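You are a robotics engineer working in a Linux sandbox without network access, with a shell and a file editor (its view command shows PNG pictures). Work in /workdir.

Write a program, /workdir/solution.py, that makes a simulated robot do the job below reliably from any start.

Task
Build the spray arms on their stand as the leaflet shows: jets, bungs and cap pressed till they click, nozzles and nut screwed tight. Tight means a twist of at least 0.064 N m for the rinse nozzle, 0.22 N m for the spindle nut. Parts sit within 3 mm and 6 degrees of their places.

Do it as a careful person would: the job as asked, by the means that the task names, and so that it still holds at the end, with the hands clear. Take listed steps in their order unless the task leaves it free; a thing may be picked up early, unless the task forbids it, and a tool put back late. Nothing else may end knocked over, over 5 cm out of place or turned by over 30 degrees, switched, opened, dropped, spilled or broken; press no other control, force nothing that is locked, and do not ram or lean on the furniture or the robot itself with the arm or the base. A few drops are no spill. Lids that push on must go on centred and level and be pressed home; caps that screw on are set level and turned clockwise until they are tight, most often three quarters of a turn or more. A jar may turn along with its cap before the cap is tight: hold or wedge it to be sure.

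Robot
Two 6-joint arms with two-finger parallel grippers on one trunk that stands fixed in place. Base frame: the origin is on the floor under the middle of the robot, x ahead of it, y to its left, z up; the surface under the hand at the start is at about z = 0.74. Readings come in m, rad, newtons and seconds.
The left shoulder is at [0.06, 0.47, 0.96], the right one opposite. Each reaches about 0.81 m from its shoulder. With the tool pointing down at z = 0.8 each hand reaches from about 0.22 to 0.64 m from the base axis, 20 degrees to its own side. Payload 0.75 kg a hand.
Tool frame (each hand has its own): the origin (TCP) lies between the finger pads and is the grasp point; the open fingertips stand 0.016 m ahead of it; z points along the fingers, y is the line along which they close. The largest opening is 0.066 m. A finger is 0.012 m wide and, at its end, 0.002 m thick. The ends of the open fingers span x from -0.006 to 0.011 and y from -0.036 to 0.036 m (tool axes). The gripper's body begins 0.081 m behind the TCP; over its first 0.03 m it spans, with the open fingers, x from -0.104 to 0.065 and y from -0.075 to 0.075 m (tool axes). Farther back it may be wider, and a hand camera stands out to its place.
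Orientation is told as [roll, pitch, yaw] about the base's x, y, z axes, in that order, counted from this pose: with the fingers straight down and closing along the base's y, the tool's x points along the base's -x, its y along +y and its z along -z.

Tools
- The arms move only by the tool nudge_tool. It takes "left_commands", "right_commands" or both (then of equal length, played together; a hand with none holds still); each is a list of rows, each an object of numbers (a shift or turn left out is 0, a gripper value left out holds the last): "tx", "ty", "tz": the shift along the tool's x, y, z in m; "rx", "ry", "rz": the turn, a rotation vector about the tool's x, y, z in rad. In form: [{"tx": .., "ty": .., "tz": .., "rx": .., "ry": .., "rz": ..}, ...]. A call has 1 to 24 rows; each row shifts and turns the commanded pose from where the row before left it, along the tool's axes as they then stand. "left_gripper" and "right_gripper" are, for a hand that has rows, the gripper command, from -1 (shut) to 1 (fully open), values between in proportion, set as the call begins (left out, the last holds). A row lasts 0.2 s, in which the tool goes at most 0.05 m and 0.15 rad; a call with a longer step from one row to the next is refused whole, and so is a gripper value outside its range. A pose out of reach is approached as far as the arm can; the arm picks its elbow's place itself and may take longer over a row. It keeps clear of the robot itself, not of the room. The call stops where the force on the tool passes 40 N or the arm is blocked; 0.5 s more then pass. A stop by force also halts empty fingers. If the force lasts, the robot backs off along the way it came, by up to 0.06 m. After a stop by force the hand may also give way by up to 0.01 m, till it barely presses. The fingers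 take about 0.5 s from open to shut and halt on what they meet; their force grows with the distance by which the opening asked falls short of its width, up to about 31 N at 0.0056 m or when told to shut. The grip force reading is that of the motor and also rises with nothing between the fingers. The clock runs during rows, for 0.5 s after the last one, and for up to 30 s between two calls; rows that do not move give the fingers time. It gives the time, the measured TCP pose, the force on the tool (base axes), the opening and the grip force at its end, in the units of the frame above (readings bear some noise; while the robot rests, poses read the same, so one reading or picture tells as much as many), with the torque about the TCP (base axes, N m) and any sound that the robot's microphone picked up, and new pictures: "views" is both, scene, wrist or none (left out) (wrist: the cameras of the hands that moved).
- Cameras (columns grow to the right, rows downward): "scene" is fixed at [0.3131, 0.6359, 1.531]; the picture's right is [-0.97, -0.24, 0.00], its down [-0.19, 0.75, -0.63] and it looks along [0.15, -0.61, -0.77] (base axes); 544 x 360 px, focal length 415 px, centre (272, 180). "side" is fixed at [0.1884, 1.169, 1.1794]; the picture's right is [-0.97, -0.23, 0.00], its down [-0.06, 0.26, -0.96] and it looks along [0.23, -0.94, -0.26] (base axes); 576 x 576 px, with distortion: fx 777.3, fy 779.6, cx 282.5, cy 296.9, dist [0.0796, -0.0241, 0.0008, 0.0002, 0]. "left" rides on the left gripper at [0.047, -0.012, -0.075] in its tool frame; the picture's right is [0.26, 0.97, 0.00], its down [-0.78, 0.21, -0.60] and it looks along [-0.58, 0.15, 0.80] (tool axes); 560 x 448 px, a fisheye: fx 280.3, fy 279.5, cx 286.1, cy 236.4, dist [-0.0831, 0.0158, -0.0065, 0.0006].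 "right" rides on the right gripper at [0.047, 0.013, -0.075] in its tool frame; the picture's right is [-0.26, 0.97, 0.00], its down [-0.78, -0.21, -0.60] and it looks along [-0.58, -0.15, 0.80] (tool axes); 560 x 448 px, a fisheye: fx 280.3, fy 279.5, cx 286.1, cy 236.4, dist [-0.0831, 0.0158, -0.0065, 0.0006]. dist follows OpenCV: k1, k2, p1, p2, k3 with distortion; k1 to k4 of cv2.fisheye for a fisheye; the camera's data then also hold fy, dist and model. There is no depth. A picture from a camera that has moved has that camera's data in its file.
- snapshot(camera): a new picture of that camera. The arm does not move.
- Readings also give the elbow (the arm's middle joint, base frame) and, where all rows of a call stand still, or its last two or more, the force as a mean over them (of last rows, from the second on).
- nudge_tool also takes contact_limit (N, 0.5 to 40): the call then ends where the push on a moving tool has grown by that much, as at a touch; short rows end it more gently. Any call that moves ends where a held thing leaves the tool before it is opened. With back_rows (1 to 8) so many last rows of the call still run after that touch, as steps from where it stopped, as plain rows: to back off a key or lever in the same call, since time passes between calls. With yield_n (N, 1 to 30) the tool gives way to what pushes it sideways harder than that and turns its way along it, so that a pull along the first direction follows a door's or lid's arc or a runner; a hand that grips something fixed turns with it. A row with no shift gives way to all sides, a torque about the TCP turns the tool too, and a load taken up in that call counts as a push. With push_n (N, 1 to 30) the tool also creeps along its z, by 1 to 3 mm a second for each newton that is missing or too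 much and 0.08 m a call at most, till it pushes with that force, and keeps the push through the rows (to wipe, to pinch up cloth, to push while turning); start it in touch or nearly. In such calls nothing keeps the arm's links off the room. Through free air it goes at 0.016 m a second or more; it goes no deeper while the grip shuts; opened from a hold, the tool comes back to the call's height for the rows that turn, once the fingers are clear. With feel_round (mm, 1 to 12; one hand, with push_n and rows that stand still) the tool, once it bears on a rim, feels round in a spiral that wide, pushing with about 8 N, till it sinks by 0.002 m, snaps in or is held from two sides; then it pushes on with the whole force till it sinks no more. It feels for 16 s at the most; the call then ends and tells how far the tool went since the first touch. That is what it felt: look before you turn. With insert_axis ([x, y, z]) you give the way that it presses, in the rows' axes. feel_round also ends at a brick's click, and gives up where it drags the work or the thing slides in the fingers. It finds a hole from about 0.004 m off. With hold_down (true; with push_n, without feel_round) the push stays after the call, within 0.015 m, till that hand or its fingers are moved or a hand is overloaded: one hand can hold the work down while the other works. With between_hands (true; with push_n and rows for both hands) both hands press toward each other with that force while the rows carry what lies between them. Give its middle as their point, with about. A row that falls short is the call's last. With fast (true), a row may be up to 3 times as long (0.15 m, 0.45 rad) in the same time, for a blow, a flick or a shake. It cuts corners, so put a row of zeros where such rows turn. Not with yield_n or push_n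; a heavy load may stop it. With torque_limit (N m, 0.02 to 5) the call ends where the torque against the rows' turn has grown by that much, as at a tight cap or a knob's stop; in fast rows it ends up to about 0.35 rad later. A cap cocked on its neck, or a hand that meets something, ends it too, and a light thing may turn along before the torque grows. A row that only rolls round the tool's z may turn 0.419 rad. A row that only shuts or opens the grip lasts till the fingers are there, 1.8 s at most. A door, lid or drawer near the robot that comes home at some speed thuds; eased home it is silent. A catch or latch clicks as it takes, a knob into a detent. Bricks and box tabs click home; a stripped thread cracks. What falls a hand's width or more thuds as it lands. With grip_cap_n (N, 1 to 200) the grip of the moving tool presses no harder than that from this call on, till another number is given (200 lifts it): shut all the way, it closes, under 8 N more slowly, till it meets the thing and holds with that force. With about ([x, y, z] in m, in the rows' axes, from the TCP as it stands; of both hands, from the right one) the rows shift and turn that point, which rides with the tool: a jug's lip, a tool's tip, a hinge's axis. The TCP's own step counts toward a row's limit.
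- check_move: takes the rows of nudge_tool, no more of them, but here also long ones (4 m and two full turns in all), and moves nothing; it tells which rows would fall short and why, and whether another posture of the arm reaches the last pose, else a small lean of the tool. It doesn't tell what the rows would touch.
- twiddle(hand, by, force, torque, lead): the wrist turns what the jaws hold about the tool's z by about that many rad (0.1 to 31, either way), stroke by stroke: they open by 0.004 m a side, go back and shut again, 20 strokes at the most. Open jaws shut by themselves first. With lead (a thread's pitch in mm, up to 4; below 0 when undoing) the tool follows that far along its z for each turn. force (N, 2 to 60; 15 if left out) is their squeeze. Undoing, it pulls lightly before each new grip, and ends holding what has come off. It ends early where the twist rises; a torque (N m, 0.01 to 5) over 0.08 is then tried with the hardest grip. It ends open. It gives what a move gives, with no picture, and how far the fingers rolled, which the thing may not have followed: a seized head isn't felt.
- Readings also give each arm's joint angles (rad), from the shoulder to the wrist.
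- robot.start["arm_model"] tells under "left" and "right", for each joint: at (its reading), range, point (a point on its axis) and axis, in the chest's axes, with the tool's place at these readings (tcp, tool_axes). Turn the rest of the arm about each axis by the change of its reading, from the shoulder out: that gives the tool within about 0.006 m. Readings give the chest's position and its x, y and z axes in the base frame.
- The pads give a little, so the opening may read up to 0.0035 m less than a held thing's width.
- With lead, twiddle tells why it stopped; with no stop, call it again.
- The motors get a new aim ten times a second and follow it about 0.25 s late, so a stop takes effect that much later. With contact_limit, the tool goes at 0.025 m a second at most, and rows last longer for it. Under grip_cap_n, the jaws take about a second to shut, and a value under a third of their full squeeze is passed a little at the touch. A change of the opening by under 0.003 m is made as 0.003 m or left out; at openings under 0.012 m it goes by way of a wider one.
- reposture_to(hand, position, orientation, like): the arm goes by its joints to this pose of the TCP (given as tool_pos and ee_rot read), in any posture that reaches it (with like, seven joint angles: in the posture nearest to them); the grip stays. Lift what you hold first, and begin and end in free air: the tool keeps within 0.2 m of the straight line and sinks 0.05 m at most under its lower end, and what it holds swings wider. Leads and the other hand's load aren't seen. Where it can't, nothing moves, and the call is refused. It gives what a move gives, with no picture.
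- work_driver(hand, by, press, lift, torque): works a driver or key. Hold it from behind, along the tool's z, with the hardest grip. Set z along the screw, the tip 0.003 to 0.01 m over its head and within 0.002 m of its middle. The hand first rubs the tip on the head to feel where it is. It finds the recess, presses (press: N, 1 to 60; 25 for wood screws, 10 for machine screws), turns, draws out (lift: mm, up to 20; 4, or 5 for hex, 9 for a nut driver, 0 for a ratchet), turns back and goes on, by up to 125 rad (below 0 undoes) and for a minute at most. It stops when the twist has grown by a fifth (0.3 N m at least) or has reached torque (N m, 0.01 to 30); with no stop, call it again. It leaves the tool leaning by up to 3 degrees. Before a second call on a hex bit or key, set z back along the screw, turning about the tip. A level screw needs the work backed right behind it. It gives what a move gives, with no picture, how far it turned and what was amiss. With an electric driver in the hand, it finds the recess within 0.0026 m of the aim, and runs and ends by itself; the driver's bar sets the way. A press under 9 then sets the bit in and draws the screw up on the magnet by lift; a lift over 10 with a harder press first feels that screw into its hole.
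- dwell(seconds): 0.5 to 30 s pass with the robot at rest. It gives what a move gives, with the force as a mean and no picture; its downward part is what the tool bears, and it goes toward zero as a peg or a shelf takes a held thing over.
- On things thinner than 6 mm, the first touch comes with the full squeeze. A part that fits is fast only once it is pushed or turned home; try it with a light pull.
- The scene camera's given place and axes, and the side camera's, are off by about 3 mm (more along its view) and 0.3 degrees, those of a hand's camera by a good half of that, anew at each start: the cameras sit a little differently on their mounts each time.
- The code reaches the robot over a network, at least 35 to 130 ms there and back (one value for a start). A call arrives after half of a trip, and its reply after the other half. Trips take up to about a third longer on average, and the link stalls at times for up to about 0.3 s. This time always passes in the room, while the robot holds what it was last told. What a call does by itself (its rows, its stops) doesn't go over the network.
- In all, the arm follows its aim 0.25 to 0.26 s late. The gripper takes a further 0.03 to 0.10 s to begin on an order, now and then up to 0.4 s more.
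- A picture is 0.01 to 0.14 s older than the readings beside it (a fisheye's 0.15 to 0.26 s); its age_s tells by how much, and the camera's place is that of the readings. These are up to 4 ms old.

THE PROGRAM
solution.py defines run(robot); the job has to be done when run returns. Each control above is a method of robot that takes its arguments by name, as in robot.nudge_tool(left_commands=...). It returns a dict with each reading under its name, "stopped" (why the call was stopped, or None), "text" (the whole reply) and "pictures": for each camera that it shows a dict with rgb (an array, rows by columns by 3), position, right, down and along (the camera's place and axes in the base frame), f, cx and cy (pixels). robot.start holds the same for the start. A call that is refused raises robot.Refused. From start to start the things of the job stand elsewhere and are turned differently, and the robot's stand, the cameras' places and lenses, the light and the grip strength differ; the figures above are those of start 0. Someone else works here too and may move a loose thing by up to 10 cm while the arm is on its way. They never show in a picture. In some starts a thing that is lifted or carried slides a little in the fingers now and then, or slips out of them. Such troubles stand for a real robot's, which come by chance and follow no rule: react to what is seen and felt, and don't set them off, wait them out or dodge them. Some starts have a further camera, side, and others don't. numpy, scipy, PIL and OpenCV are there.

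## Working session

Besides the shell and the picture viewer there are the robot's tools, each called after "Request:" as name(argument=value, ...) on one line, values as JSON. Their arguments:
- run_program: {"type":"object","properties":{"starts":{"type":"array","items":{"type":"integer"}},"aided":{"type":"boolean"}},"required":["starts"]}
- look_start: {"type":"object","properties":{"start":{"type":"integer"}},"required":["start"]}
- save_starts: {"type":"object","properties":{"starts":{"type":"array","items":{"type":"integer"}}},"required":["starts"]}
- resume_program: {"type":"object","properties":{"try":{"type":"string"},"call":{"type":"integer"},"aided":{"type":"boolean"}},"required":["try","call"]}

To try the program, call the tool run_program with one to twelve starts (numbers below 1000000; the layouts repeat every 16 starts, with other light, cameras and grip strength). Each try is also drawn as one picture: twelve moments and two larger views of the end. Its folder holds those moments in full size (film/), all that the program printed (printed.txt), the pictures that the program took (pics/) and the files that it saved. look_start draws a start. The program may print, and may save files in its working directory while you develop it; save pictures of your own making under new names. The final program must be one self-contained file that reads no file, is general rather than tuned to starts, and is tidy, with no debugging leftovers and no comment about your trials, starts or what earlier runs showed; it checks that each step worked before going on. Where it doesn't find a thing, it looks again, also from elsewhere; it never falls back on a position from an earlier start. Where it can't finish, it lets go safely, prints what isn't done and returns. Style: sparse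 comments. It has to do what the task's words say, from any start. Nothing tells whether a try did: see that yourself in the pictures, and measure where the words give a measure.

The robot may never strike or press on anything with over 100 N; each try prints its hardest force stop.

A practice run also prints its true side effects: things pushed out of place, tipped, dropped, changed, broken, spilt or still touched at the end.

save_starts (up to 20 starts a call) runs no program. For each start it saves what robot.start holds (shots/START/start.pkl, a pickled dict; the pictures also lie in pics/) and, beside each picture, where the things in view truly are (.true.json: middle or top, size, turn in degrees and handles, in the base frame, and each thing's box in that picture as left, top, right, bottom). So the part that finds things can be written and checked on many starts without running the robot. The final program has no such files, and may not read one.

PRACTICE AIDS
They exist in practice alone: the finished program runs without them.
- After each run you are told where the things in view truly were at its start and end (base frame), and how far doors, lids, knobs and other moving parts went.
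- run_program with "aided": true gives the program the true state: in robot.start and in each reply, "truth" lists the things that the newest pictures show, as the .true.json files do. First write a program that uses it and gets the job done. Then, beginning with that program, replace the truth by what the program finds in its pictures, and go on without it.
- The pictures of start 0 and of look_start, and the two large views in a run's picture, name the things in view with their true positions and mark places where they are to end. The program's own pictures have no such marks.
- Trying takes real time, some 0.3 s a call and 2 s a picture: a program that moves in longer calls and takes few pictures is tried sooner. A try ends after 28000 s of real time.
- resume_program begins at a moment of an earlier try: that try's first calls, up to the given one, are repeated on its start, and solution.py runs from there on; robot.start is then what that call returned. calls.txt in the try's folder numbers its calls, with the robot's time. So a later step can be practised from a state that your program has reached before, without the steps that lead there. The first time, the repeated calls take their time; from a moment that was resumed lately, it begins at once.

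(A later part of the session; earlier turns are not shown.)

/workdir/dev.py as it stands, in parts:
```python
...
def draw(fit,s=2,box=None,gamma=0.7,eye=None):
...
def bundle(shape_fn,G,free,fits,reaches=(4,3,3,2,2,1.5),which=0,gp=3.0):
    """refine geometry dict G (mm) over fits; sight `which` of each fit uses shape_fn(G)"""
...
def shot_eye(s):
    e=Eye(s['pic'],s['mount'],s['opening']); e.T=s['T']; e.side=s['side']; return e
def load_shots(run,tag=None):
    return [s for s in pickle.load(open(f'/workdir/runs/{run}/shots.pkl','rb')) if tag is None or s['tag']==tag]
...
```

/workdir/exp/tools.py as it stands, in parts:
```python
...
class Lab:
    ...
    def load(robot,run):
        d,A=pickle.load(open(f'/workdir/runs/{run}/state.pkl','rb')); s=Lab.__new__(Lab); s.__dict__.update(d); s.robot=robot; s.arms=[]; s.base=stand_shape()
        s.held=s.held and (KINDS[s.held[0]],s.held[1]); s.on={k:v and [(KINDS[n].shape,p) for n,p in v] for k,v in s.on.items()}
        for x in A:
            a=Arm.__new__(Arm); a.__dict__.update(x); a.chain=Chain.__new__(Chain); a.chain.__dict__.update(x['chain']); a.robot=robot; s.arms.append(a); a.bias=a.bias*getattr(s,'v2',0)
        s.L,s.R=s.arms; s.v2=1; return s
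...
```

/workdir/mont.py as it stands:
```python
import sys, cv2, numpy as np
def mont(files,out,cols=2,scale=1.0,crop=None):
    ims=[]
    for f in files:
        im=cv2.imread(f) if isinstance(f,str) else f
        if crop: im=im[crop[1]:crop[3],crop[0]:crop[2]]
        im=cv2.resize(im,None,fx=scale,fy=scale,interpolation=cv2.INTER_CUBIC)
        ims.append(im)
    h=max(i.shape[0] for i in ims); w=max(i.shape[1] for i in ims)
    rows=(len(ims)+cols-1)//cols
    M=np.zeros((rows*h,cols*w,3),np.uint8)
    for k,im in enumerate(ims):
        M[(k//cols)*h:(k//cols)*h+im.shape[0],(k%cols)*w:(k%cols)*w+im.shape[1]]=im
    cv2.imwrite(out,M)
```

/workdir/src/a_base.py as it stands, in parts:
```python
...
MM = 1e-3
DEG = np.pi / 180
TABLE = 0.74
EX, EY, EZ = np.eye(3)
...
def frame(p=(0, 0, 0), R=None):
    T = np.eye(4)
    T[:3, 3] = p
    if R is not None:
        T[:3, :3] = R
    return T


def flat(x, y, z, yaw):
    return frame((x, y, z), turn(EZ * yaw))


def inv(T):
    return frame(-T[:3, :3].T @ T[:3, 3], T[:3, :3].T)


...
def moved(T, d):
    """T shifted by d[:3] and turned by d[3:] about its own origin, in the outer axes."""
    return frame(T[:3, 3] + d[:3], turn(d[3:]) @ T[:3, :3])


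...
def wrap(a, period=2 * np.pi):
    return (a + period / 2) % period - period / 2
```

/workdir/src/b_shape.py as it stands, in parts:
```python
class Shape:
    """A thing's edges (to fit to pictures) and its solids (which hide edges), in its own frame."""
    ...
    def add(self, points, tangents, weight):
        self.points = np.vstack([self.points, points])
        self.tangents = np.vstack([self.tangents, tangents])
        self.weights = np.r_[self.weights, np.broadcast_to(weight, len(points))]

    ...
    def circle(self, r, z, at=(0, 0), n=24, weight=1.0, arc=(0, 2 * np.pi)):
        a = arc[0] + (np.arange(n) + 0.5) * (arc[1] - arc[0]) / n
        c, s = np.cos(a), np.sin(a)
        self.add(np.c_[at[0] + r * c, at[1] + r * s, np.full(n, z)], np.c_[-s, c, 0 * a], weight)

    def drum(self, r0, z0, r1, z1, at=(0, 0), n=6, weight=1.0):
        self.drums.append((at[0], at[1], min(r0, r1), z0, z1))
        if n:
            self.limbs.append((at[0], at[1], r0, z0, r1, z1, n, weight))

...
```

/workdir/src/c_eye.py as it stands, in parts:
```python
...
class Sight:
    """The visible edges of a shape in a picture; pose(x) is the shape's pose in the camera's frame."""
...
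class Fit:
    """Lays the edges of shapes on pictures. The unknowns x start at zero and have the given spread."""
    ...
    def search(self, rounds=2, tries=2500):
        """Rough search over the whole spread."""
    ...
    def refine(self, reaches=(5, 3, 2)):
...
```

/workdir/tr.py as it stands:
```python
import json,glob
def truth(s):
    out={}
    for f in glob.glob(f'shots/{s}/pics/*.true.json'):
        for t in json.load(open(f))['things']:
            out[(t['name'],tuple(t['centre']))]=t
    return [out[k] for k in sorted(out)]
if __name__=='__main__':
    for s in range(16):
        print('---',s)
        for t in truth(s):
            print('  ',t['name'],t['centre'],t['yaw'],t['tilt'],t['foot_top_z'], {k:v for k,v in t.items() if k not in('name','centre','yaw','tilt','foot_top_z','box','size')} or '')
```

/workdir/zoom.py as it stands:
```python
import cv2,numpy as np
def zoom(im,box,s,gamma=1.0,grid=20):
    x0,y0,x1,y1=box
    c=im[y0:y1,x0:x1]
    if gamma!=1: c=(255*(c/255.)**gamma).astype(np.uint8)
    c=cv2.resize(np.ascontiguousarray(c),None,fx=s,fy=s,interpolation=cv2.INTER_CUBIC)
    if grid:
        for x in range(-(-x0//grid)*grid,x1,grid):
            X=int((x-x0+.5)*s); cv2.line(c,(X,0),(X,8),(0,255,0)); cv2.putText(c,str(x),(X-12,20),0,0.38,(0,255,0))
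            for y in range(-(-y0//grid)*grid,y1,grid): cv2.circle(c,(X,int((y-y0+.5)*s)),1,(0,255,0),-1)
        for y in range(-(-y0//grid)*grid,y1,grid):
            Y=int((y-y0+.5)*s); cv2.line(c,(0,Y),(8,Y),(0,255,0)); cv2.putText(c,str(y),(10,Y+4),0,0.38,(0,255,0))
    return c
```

View /workdir/v/o.png

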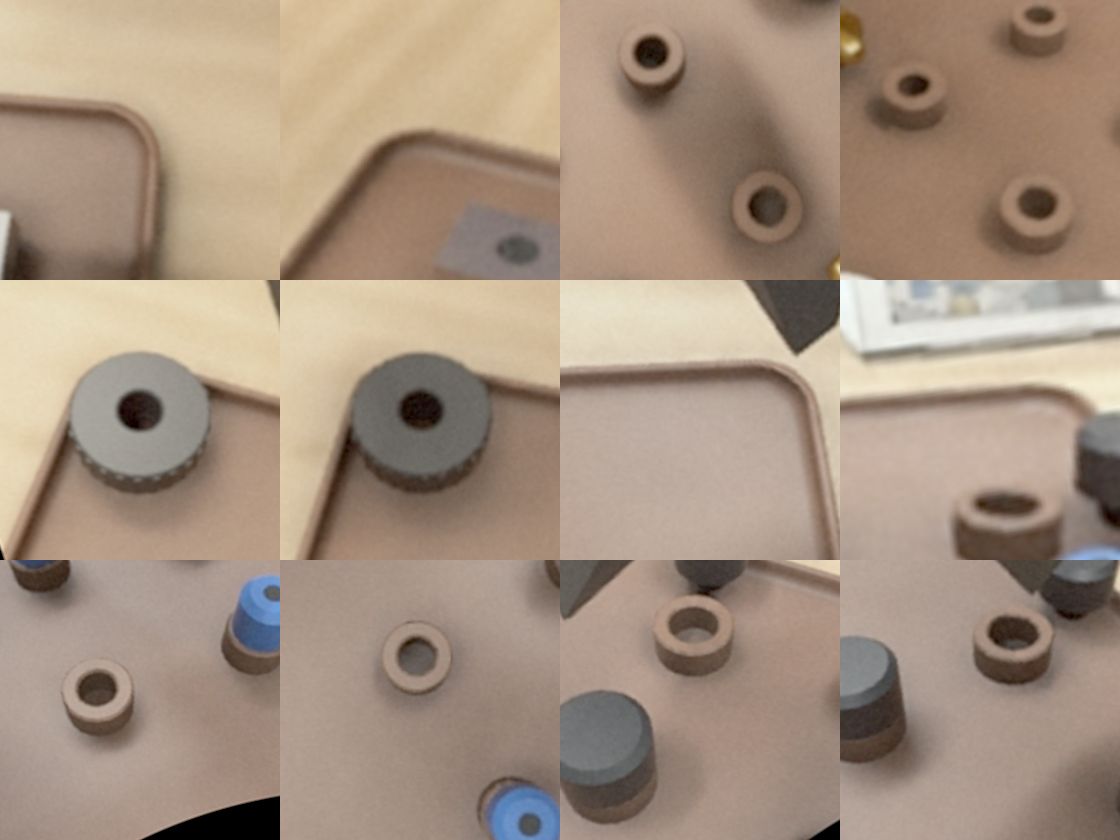

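```bash
cd /workdir && cat > t10.py <<'E'
from dev import *
from tr import truth
def rrect(s,hx,hy,r,z,w):
    for sx,sy,a in((1,1,0),(-1,1,1),(-1,-1,2),(1,-1,3)):
        s.circle(r*MM,z*MM,(sx*(hx-r)*MM,sy*(hy-r)*MM),4,w,(a*np.pi/2,(a+1)*np.pi/2))
    for k in(-1,1):
        a=np.array([(-(hx-r),k*hy,z),(hx-r,k*hy,z)])*MM; s.add(a[0]+np.outer((np.arange(40)+.5)/40,a[1]-a[0]),np.tile(EX,(40,1)),w)
        a=np.array([(k*hx,-(hy-r),z),(k*hx,hy-r,z)])*MM; s.add(a[0]+np.outer((np.arange(24)+.5)/24,a[1]-a[0]),np.tile(EY,(24,1)),w)
def tray(G,side):
    s=Shape(); rrect(s,G['hx'],G['hy'],G['r'],G['z'],1)
    if side=='left': C=[(x,y,'j') for x in(G['x0'],G['x1'],G['x2']) for y in(G['y0'],G['y1'])]+[(G['x3'],y,'b') for y in(G['y0'],G['y1'])]
    else: C=[(x,y,'j') for x in(G['x0'],G['x1']) for y in(G['y0'],G['y1'])]
    for x,y,k in C:
        at=(x*MM,y*MM); s.drum(G[k+'o']*MM,.004,G[k+'o']*MM,G['h']*MM,at,0)
        s.circle(G[k+'o']*MM,G['h']*MM,at,16); s.circle(G[k+'i']*MM,G['h']*MM,at,12); s.circle(G[k+'o']*MM,G['f']*MM,at,16,.5)
    return s
out=[]
for side in('left','right'):
    G=dict(hx=162,hy=99,r=16,z=5,jo=8.3,ji=4.6,h=13,f=4); 
    G.update(dict(x0=-75,x1=-25,x2=25,x3=80,y0=-60,y1=-15,bo=10,bi=6.2) if side=='left' else dict(x0=-100,x1=-55,y0=60,y1=12))
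    fits=[]
    for n in(0,9,13):
        b=[t for t in truth(n) if ('wide' if side=='left' else 'narrow') in t['name']][0]; off={0:(-.002,.002,0),9:(.006,-.008,0),13:(.001,-.0015,0)}[n]
        T=flat(b['centre'][0]+off[0],b['centre'][1]+off[1],TABLE,wrap(b['yaw']*DEG,np.pi))@frame((0,-.052 if side=='left' else .055,0))
        E=[shot_eye(s) for s in load_shots(f'007_start{n}') if s['side']==side and s['tag']!='cal'][::2]
        sh=tray(G,side)
        f=Fit([Sight(e,sh,lambda x,e=e,T=T:inv(e.T)@moved(T,x)) for e in E],[.008,.008,.001,.003,.003,.02]).search().refine(); T=moved(T,f.x); print(n,side,f.share,f.x*1e3)
        for e in E:
            f=Fit([Sight(e,sh,lambda x,e=e,T=T:inv(moved(e.T,x))@T)],[.001]*3+[.003]*3).refine(); fits.append(f)
    G=bundle(lambda G:tray(G,side),G,list(G),fits)
    out+=[draw(f,560) for f in fits[8:10]]
mont(out,'v/o.png',2)
E
python3 t10.py
```

```text
0 left 0.5408887720220878 [-1.547  0.903 -1.171  6.983  1.479 11.889]
9 left 0.5287971457696228 [ 4.695  0.354 -0.235  2.48  -8.161 -6.185]
13 left 0.4361979166666667 [-2.096  1.045 -1.007  4.291  2.52   9.701]
median |r| 0.3860928857244206 inl 0.7642519685039371
{'hx': 163.76, 'hy': 99.29, 'r': 11.93, 'z': 3.09, 'jo': 8.62, 'ji': 4.69, 'h': 13.31, 'f': 4.53, 'x0': -75.41, 'x1': -25.46, 'x2': 24.55, 'x3': 79.55, 'y0': -58.91, 'y1': -13.88, 'bo': 10.55, 'bi': 6.64}
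sd {'hx': 0.32, 'hy': 0.19, 'r': 0.67, 'z': 0.36, 'jo': 0.03, 'ji': 0.04, 'h': 0.32, 'f': 0.34, 'x0': 0.18, 'x1': 0.14, 'x2': 0.15, 'x3': 0.21, 'y0': 0.13, 'y1': 0.08, 'bo': 0.06, 'bi': 0.06}
0 right 0.6919982118909254 [ 0.546  1.776 -1.09   7.142 -5.737  8.953]
9 right 0.6323155216284987 [-3.297  2.357 -1.516  5.311 -3.048  3.932]
13 right 0.6800168634064081 [-0.785  1.586 -1.157 -0.431  1.415 -0.637]
median |r| 0.3015372994162308 inl 0.8926750737858867
{'hx': 162.83, 'hy': 99.95, 'r': 11.75, 'z': 4.8, 'jo': 8.07, 'ji': 4.49, 'h': 12.91, 'f': 3.47, 'x0': -99.88, 'x1': -54.81, 'y0': 59.57, 'y1': 11.58}
sd {'hx': 0.3, 'hy': 0.19, 'r': 0.51, 'z': 0.36, 'jo': 0.04, 'ji': 0.04, 'h': 0.34, 'f': 0.38, 'x0': 0.2, 'x1': 0.15, 'y0': 0.13, 'y1': 0.09}
```

View /workdir/v/o.png

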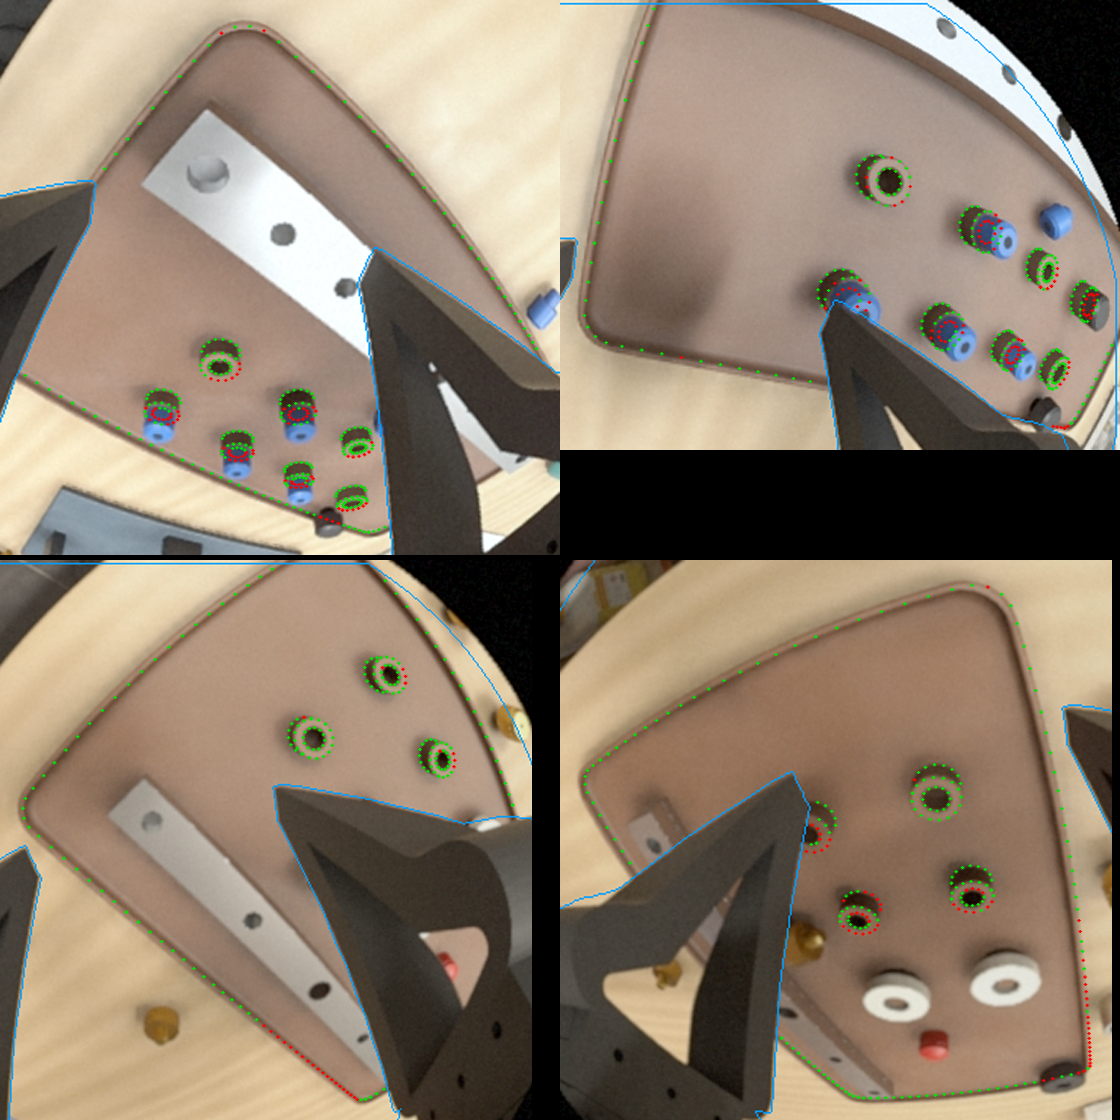

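```bash
cd /workdir && cat > t11.py <<'E'
from dev import *
out=[]
for n in range(16):
    r=pickle.load(open(f'shots/{n}/start.pkl','rb'))
    ims=[cv2.resize(r['pictures'][c]['rgb'][:,:,::-1],(250,200),interpolation=cv2.INTER_AREA) for c in('scene','left','right')]
    out.append(np.hstack(ims)); print(n,r['left_tool_pos'],r['right_tool_pos'],np.round(r['pictures']['scene']['position'],2),list(r['pictures']),r['chest position'])
mont(out,'v/o.png',2)
E
python3 t11.py
```

```text
0 [0.2605, 0.1257, 1.0773] [0.322, -0.144, 1.0203] [0.31 0.64 1.53] ['scene', 'right', 'left', 'side'] [0.0001, -0.0001, 0.9602]
1 [0.3084, 0.1721, 1.0637] [0.2666, -0.1108, 1.0795] [ 1.17 -0.18  1.59] ['scene', 'right', 'left', 'side'] [-0.0, -0.0002, 0.9599]
2 [0.2649, 0.1158, 1.0773] [0.2732, -0.0927, 1.0677] [0.29 0.75 1.46] ['scene', 'right', 'left', 'side'] [-0.0001, -0.0001, 0.9601]
3 [0.3409, 0.0913, 1.0271] [0.3692, -0.1943, 1.0073] [0.9  0.52 1.48] ['scene', 'right', 'left', 'side'] [-0.0, -0.0, 0.9601]
4 [0.2811, 0.0668, 1.0835] [0.3649, -0.2021, 1.0418] [ 1.05 -0.18  1.55] ['scene', 'right', 'left', 'side'] [0.0001, -0.0001, 0.96]
5 [0.2658, 0.1133, 1.0813] [0.3335, -0.1145, 0.9826] [0.13 0.7  1.39] ['scene', 'right', 'left', 'side'] [-0.0001, -0.0001, 0.9601]
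6 [0.2734, 0.0937, 1.0636] [0.3294, -0.1259, 1.0238] [0.09 0.71 1.39] ['scene', 'right', 'left', 'side'] [0.0, 0.0, 0.9599]
7 [0.3756, 0.1815, 1.0061] [0.3691, -0.1935, 1.0212] [1.1  0.   1.54] ['scene', 'right', 'left', 'side'] [-0.0, 0.0001, 0.9598]
8 [0.3478, 0.2307, 1.0263] [0.3383, -0.0964, 0.9836] [0.05 0.8  1.17] ['scene', 'right', 'left', 'side'] [0.0001, 0.0, 0.9599]
9 [0.3273, 0.1325, 1.029] [0.2697, -0.1014, 1.0757] [1.13 0.11 1.48] ['scene', 'right', 'left', 'side'] [0.0002, 0.0001, 0.9601]
10 [0.3242, 0.1401, 1.018] [0.3945, -0.1324, 0.9567] [0.33 0.74 1.48] ['scene', 'right', 'left', 'side'] [-0.0001, -0.0002, 0.96]
11 [0.2794, 0.0723, 1.0594] [0.3165, -0.1568, 1.0813] [0.2  0.63 1.5 ] ['scene', 'right', 'left', 'side'] [-0.0001, -0.0001, 0.96]
12 [0.341, 0.0908, 1.0197] [0.3081, -0.1725, 1.0533] [ 1.07 -0.27  1.58] ['scene', 'right', 'left', 'side'] [0.0, -0.0001, 0.96]
13 [0.2706, 0.1003, 1.0746] [0.3765, -0.1792, 0.9935] [0.96 0.19 1.64] ['scene', 'right', 'left', 'side'] [0.0002, -0.0001, 0.9602]
14 [0.3326, 0.1178, 1.0322] [0.4033, -0.2165, 0.9895] [0.17 0.64 1.39] ['scene', 'right', 'left', 'side'] [-0.0002, -0.0, 0.9601]
15 [0.2738, 0.0923, 1.0574] [0.3451, -0.2348, 1.0861] [0.35 0.55 1.54] ['scene', 'right', 'left', 'side'] [-0.0002, -0.0, 0.9599]
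```

View /workdir/v/o.png

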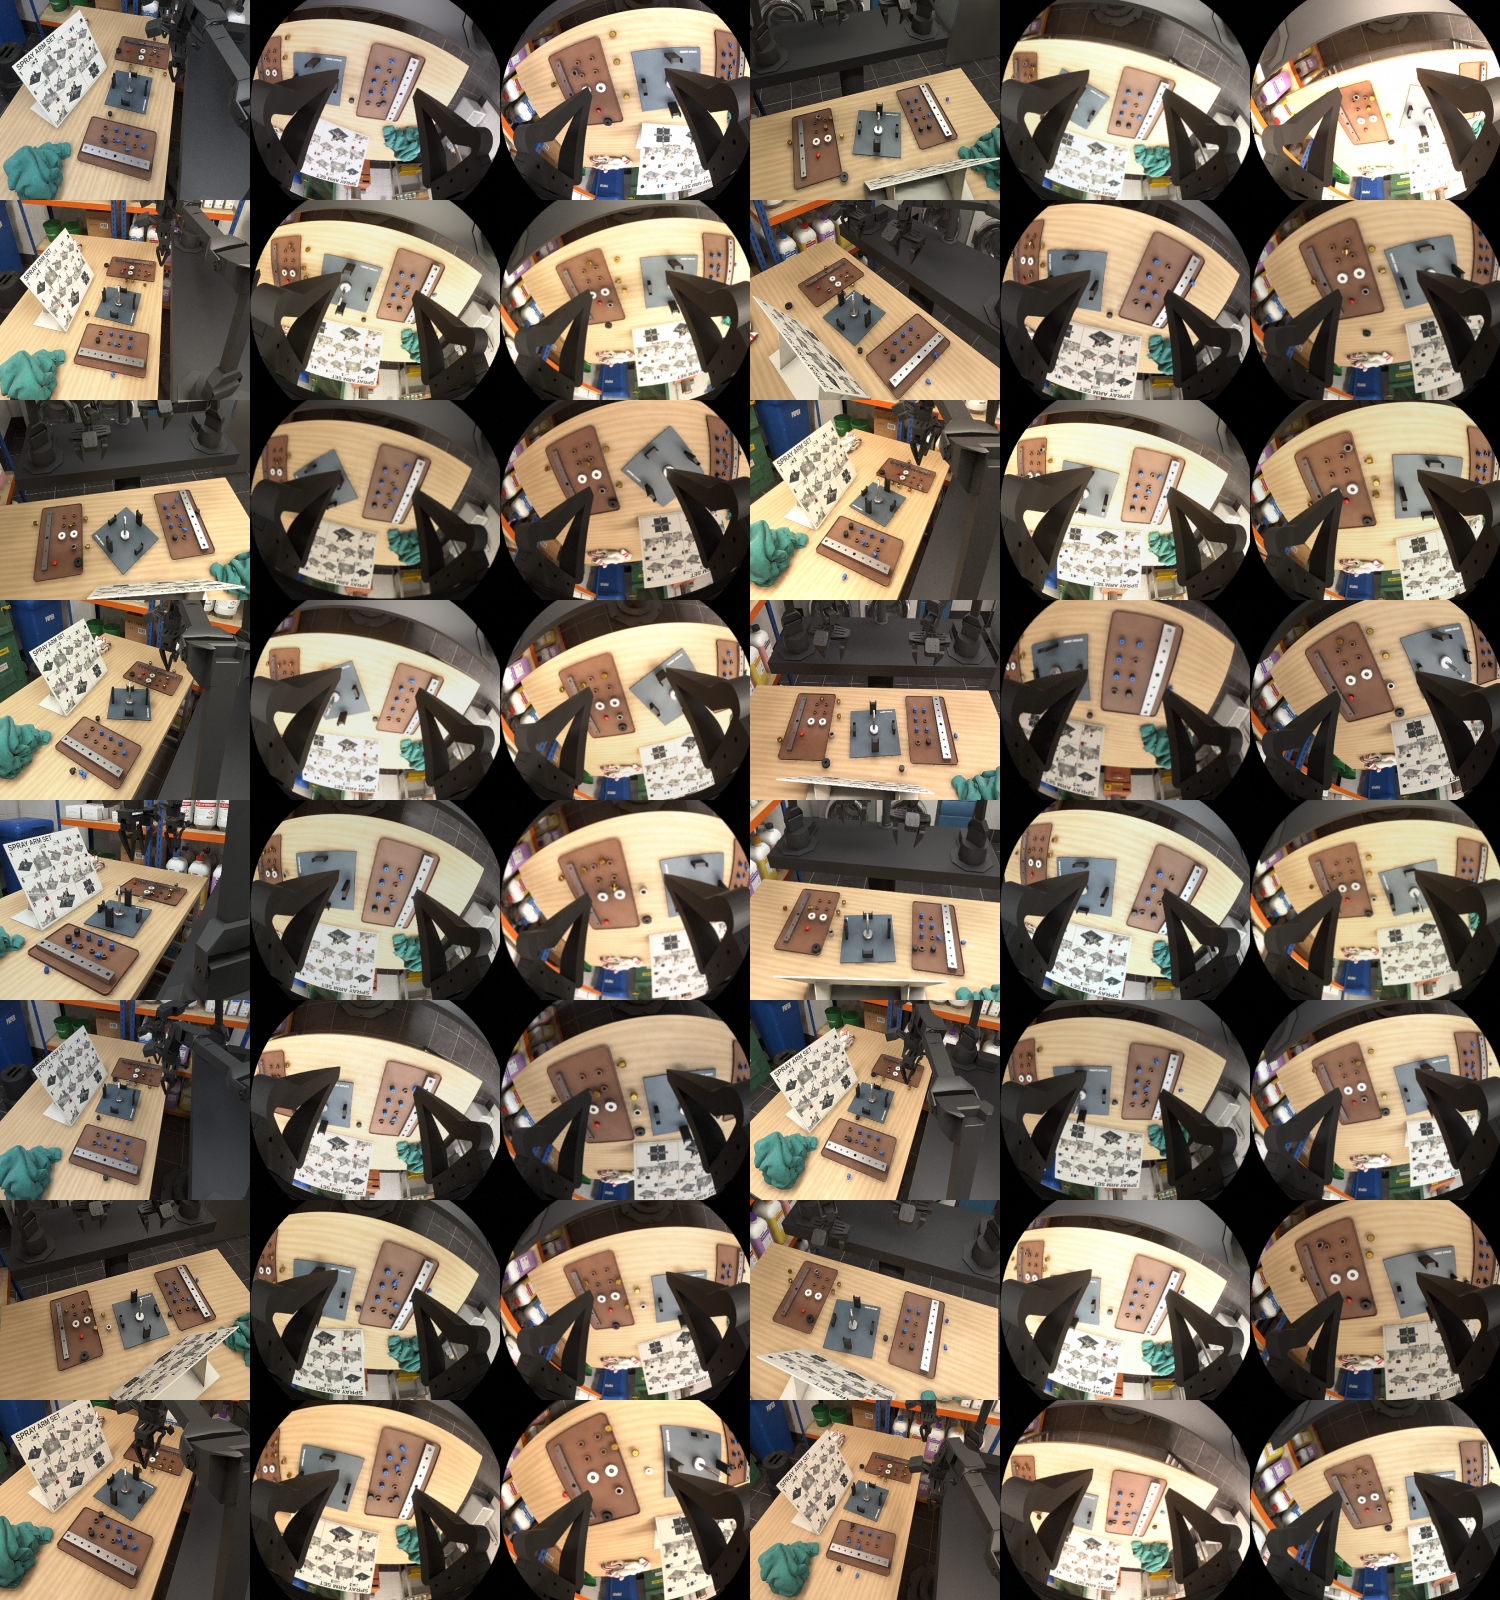

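```bash
cd /workdir && mkdir -p old && cp -r src old/src1 && cp dev.py old/ && python3 - <<'E'
import pickle,numpy as np
for n in range(16):
    r=pickle.load(open(f'shots/{n}/start.pkl','rb'))
    print(n,[(c,p['rgb'].shape[:2],round(p['f']),p.get('model'),np.round(p.get('dist',[]),3).tolist()[:2]) for c,p in r['pictures'].items() if c in('scene','left')])
print(r.keys()); print(r['arm_model']['left'])
E
python3 -c "
import numpy,scipy,cv2;print(numpy.__version__,scipy.__version__,cv2.__version__)"; sed -n 1,60p fing3.py
```

```text
0 [('scene', (360, 544), 415, None, []), ('left', (448, 560), 280, 'fisheye', [-0.083, 0.016])]
1 [('scene', (360, 544), 470, None, []), ('left', (448, 560), 280, 'fisheye', [-0.083, 0.016])]
2 [('scene', (360, 544), 388, None, []), ('left', (448, 560), 280, 'fisheye', [-0.083, 0.016])]
3 [('scene', (360, 544), 453, None, []), ('left', (448, 560), 280, 'fisheye', [-0.083, 0.016])]
4 [('scene', (360, 544), 467, None, []), ('left', (448, 560), 280, 'fisheye', [-0.083, 0.016])]
5 [('scene', (360, 544), 415, None, []), ('left', (448, 560), 280, 'fisheye', [-0.083, 0.016])]
6 [('scene', (360, 544), 430, None, []), ('left', (448, 560), 280, 'fisheye', [-0.083, 0.016])]
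7 [('scene', (360, 544), 474, None, []), ('left', (448, 560), 280, 'fisheye', [-0.083, 0.016])]
8 [('scene', (360, 544), 486, None, []), ('left', (448, 560), 280, 'fisheye', [-0.083, 0.016])]
9 [('scene', (360, 544), 494, None, []), ('left', (448, 560), 280, 'fisheye', [-0.083, 0.016])]
10 [('scene', (360, 544), 398, None, []), ('left', (448, 560), 280, 'fisheye', [-0.083, 0.016])]
11 [('scene', (360, 544), 379, None, []), ('left', (448, 560), 280, 'fisheye', [-0.083, 0.016])]
12 [('scene', (360, 544), 452, None, []), ('left', (448, 560), 280, 'fisheye', [-0.083, 0.016])]
13 [('scene', (360, 544), 482, None, []), ('left', (448, 560), 280, 'fisheye', [-0.083, 0.016])]
14 [('scene', (360, 544), 444, None, []), ('left', (448, 560), 280, 'fisheye', [-0.083, 0.016])]
15 [('scene', (360, 544), 370, None, []), ('left', (448, 560), 280, 'fisheye', [-0.083, 0.016])]
dict_keys(['stopped', 'text', 'time', 'left_tool_pos', 'left_ee_rot', 'left_contact_force', 'left_ft_torque', 'left_grip_width', 'left_grip_force', 'left_joint angles', 'left_elbow', 'right_tool_pos', 'right_ee_rot', 'right_contact_force', 'right_ft_torque', 'right_grip_width', 'right_grip_force', 'right_joint angles', 'right_elbow', 'chest position', 'chest axes', 'pictures', 'arm_model'])
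{'at': [1.05558, 0.27349, 0.0, 1.21527, 0.00105, 1.66888, 1.05208], 'range': [[-3.05433, 3.05433], [-1.81514, 1.22173], [0.0, 0.0], [0.03491, 3.10669], [-3.05433, 3.05433], [-1.8326, 2.19911], [-3.05433, 3.05433]], 'point': [[0.06, 0.47, -0.048], [0.06, 0.47, 0.0], [0.06, 0.47, 0.0], [0.1282, 0.3496, 0.2728], [0.2264, 0.1762, 0.2892], [0.2755, 0.0894, 0.2974], [0.2746, 0.0908, 0.1926]], 'axis': [[0.0, 0.0, -1.0], [0.8701, 0.4928, 0.0], [0.0, 0.0, 0.0], [0.8701, 0.4928, 0.0], [-0.4911, 0.8672, -0.082], [0.8702, 0.4927, -0.001], [0.0088, -0.0134, 0.9999]], 'slides': [False, False, False, False, False, False, False], 'tcp': [0.2739, 0.0921, 0.0976], 'tool_axes': [[-1.0, 0.0027, 0.008], [0.0028, 0.9999, 0.0134], [-0.008, 0.0134, -0.9999]]}
2.3.5 1.16.1 4.12.0
from fing2 import *
G.update(a0x=1.0,a1x=-18.5,b0x=11,b1x=20,b1y=15,c0x=2.5,c1x=-13.5,d0x=3,d1x=9)
D=pickle.load(open('fing.pkl','rb')); fits=[]
for k in range(6):
    d=D[k*12:k*12+12]; fits.append(mfit([eye_of(d[i][2],d[i][1]) for i in (0,1,2,5,6)],G,[.002]*3+[.003]*3).search().refine())
G=bundle(finger,G,list(G),fits,(10,10,8,8,6,6,4,3,2),None,1.0)
print(np.array([f.x for f in fits])*1e3,[round(f.share,2) for f in fits])
for s in range(16):
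    st=pickle.load(open(f'shots/{s}/start.pkl','rb'))
    for h in('left','right'): fits.append(mfit([eye_of(st,h)],G,[.002]*3+[.003]*3).search().refine())
fits=[f for f in fits if f.share>0.6]; print(len(fits))
G=bundle(finger,G,list(G),fits,(4,3,3,2,2,2,2),None,2.0)
X=np.array([f.x for f in fits])*1e3; print(X.mean(0),X.std(0),np.abs(X).max(0),[round(f.share,2) for f in fits])
mont([draw(f,1.6,(0,100,560,448),0.5,f.sights[2*i].eye) for f,i in ((fits[0],3),(fits[1],2))],'v/a.png',2)
```

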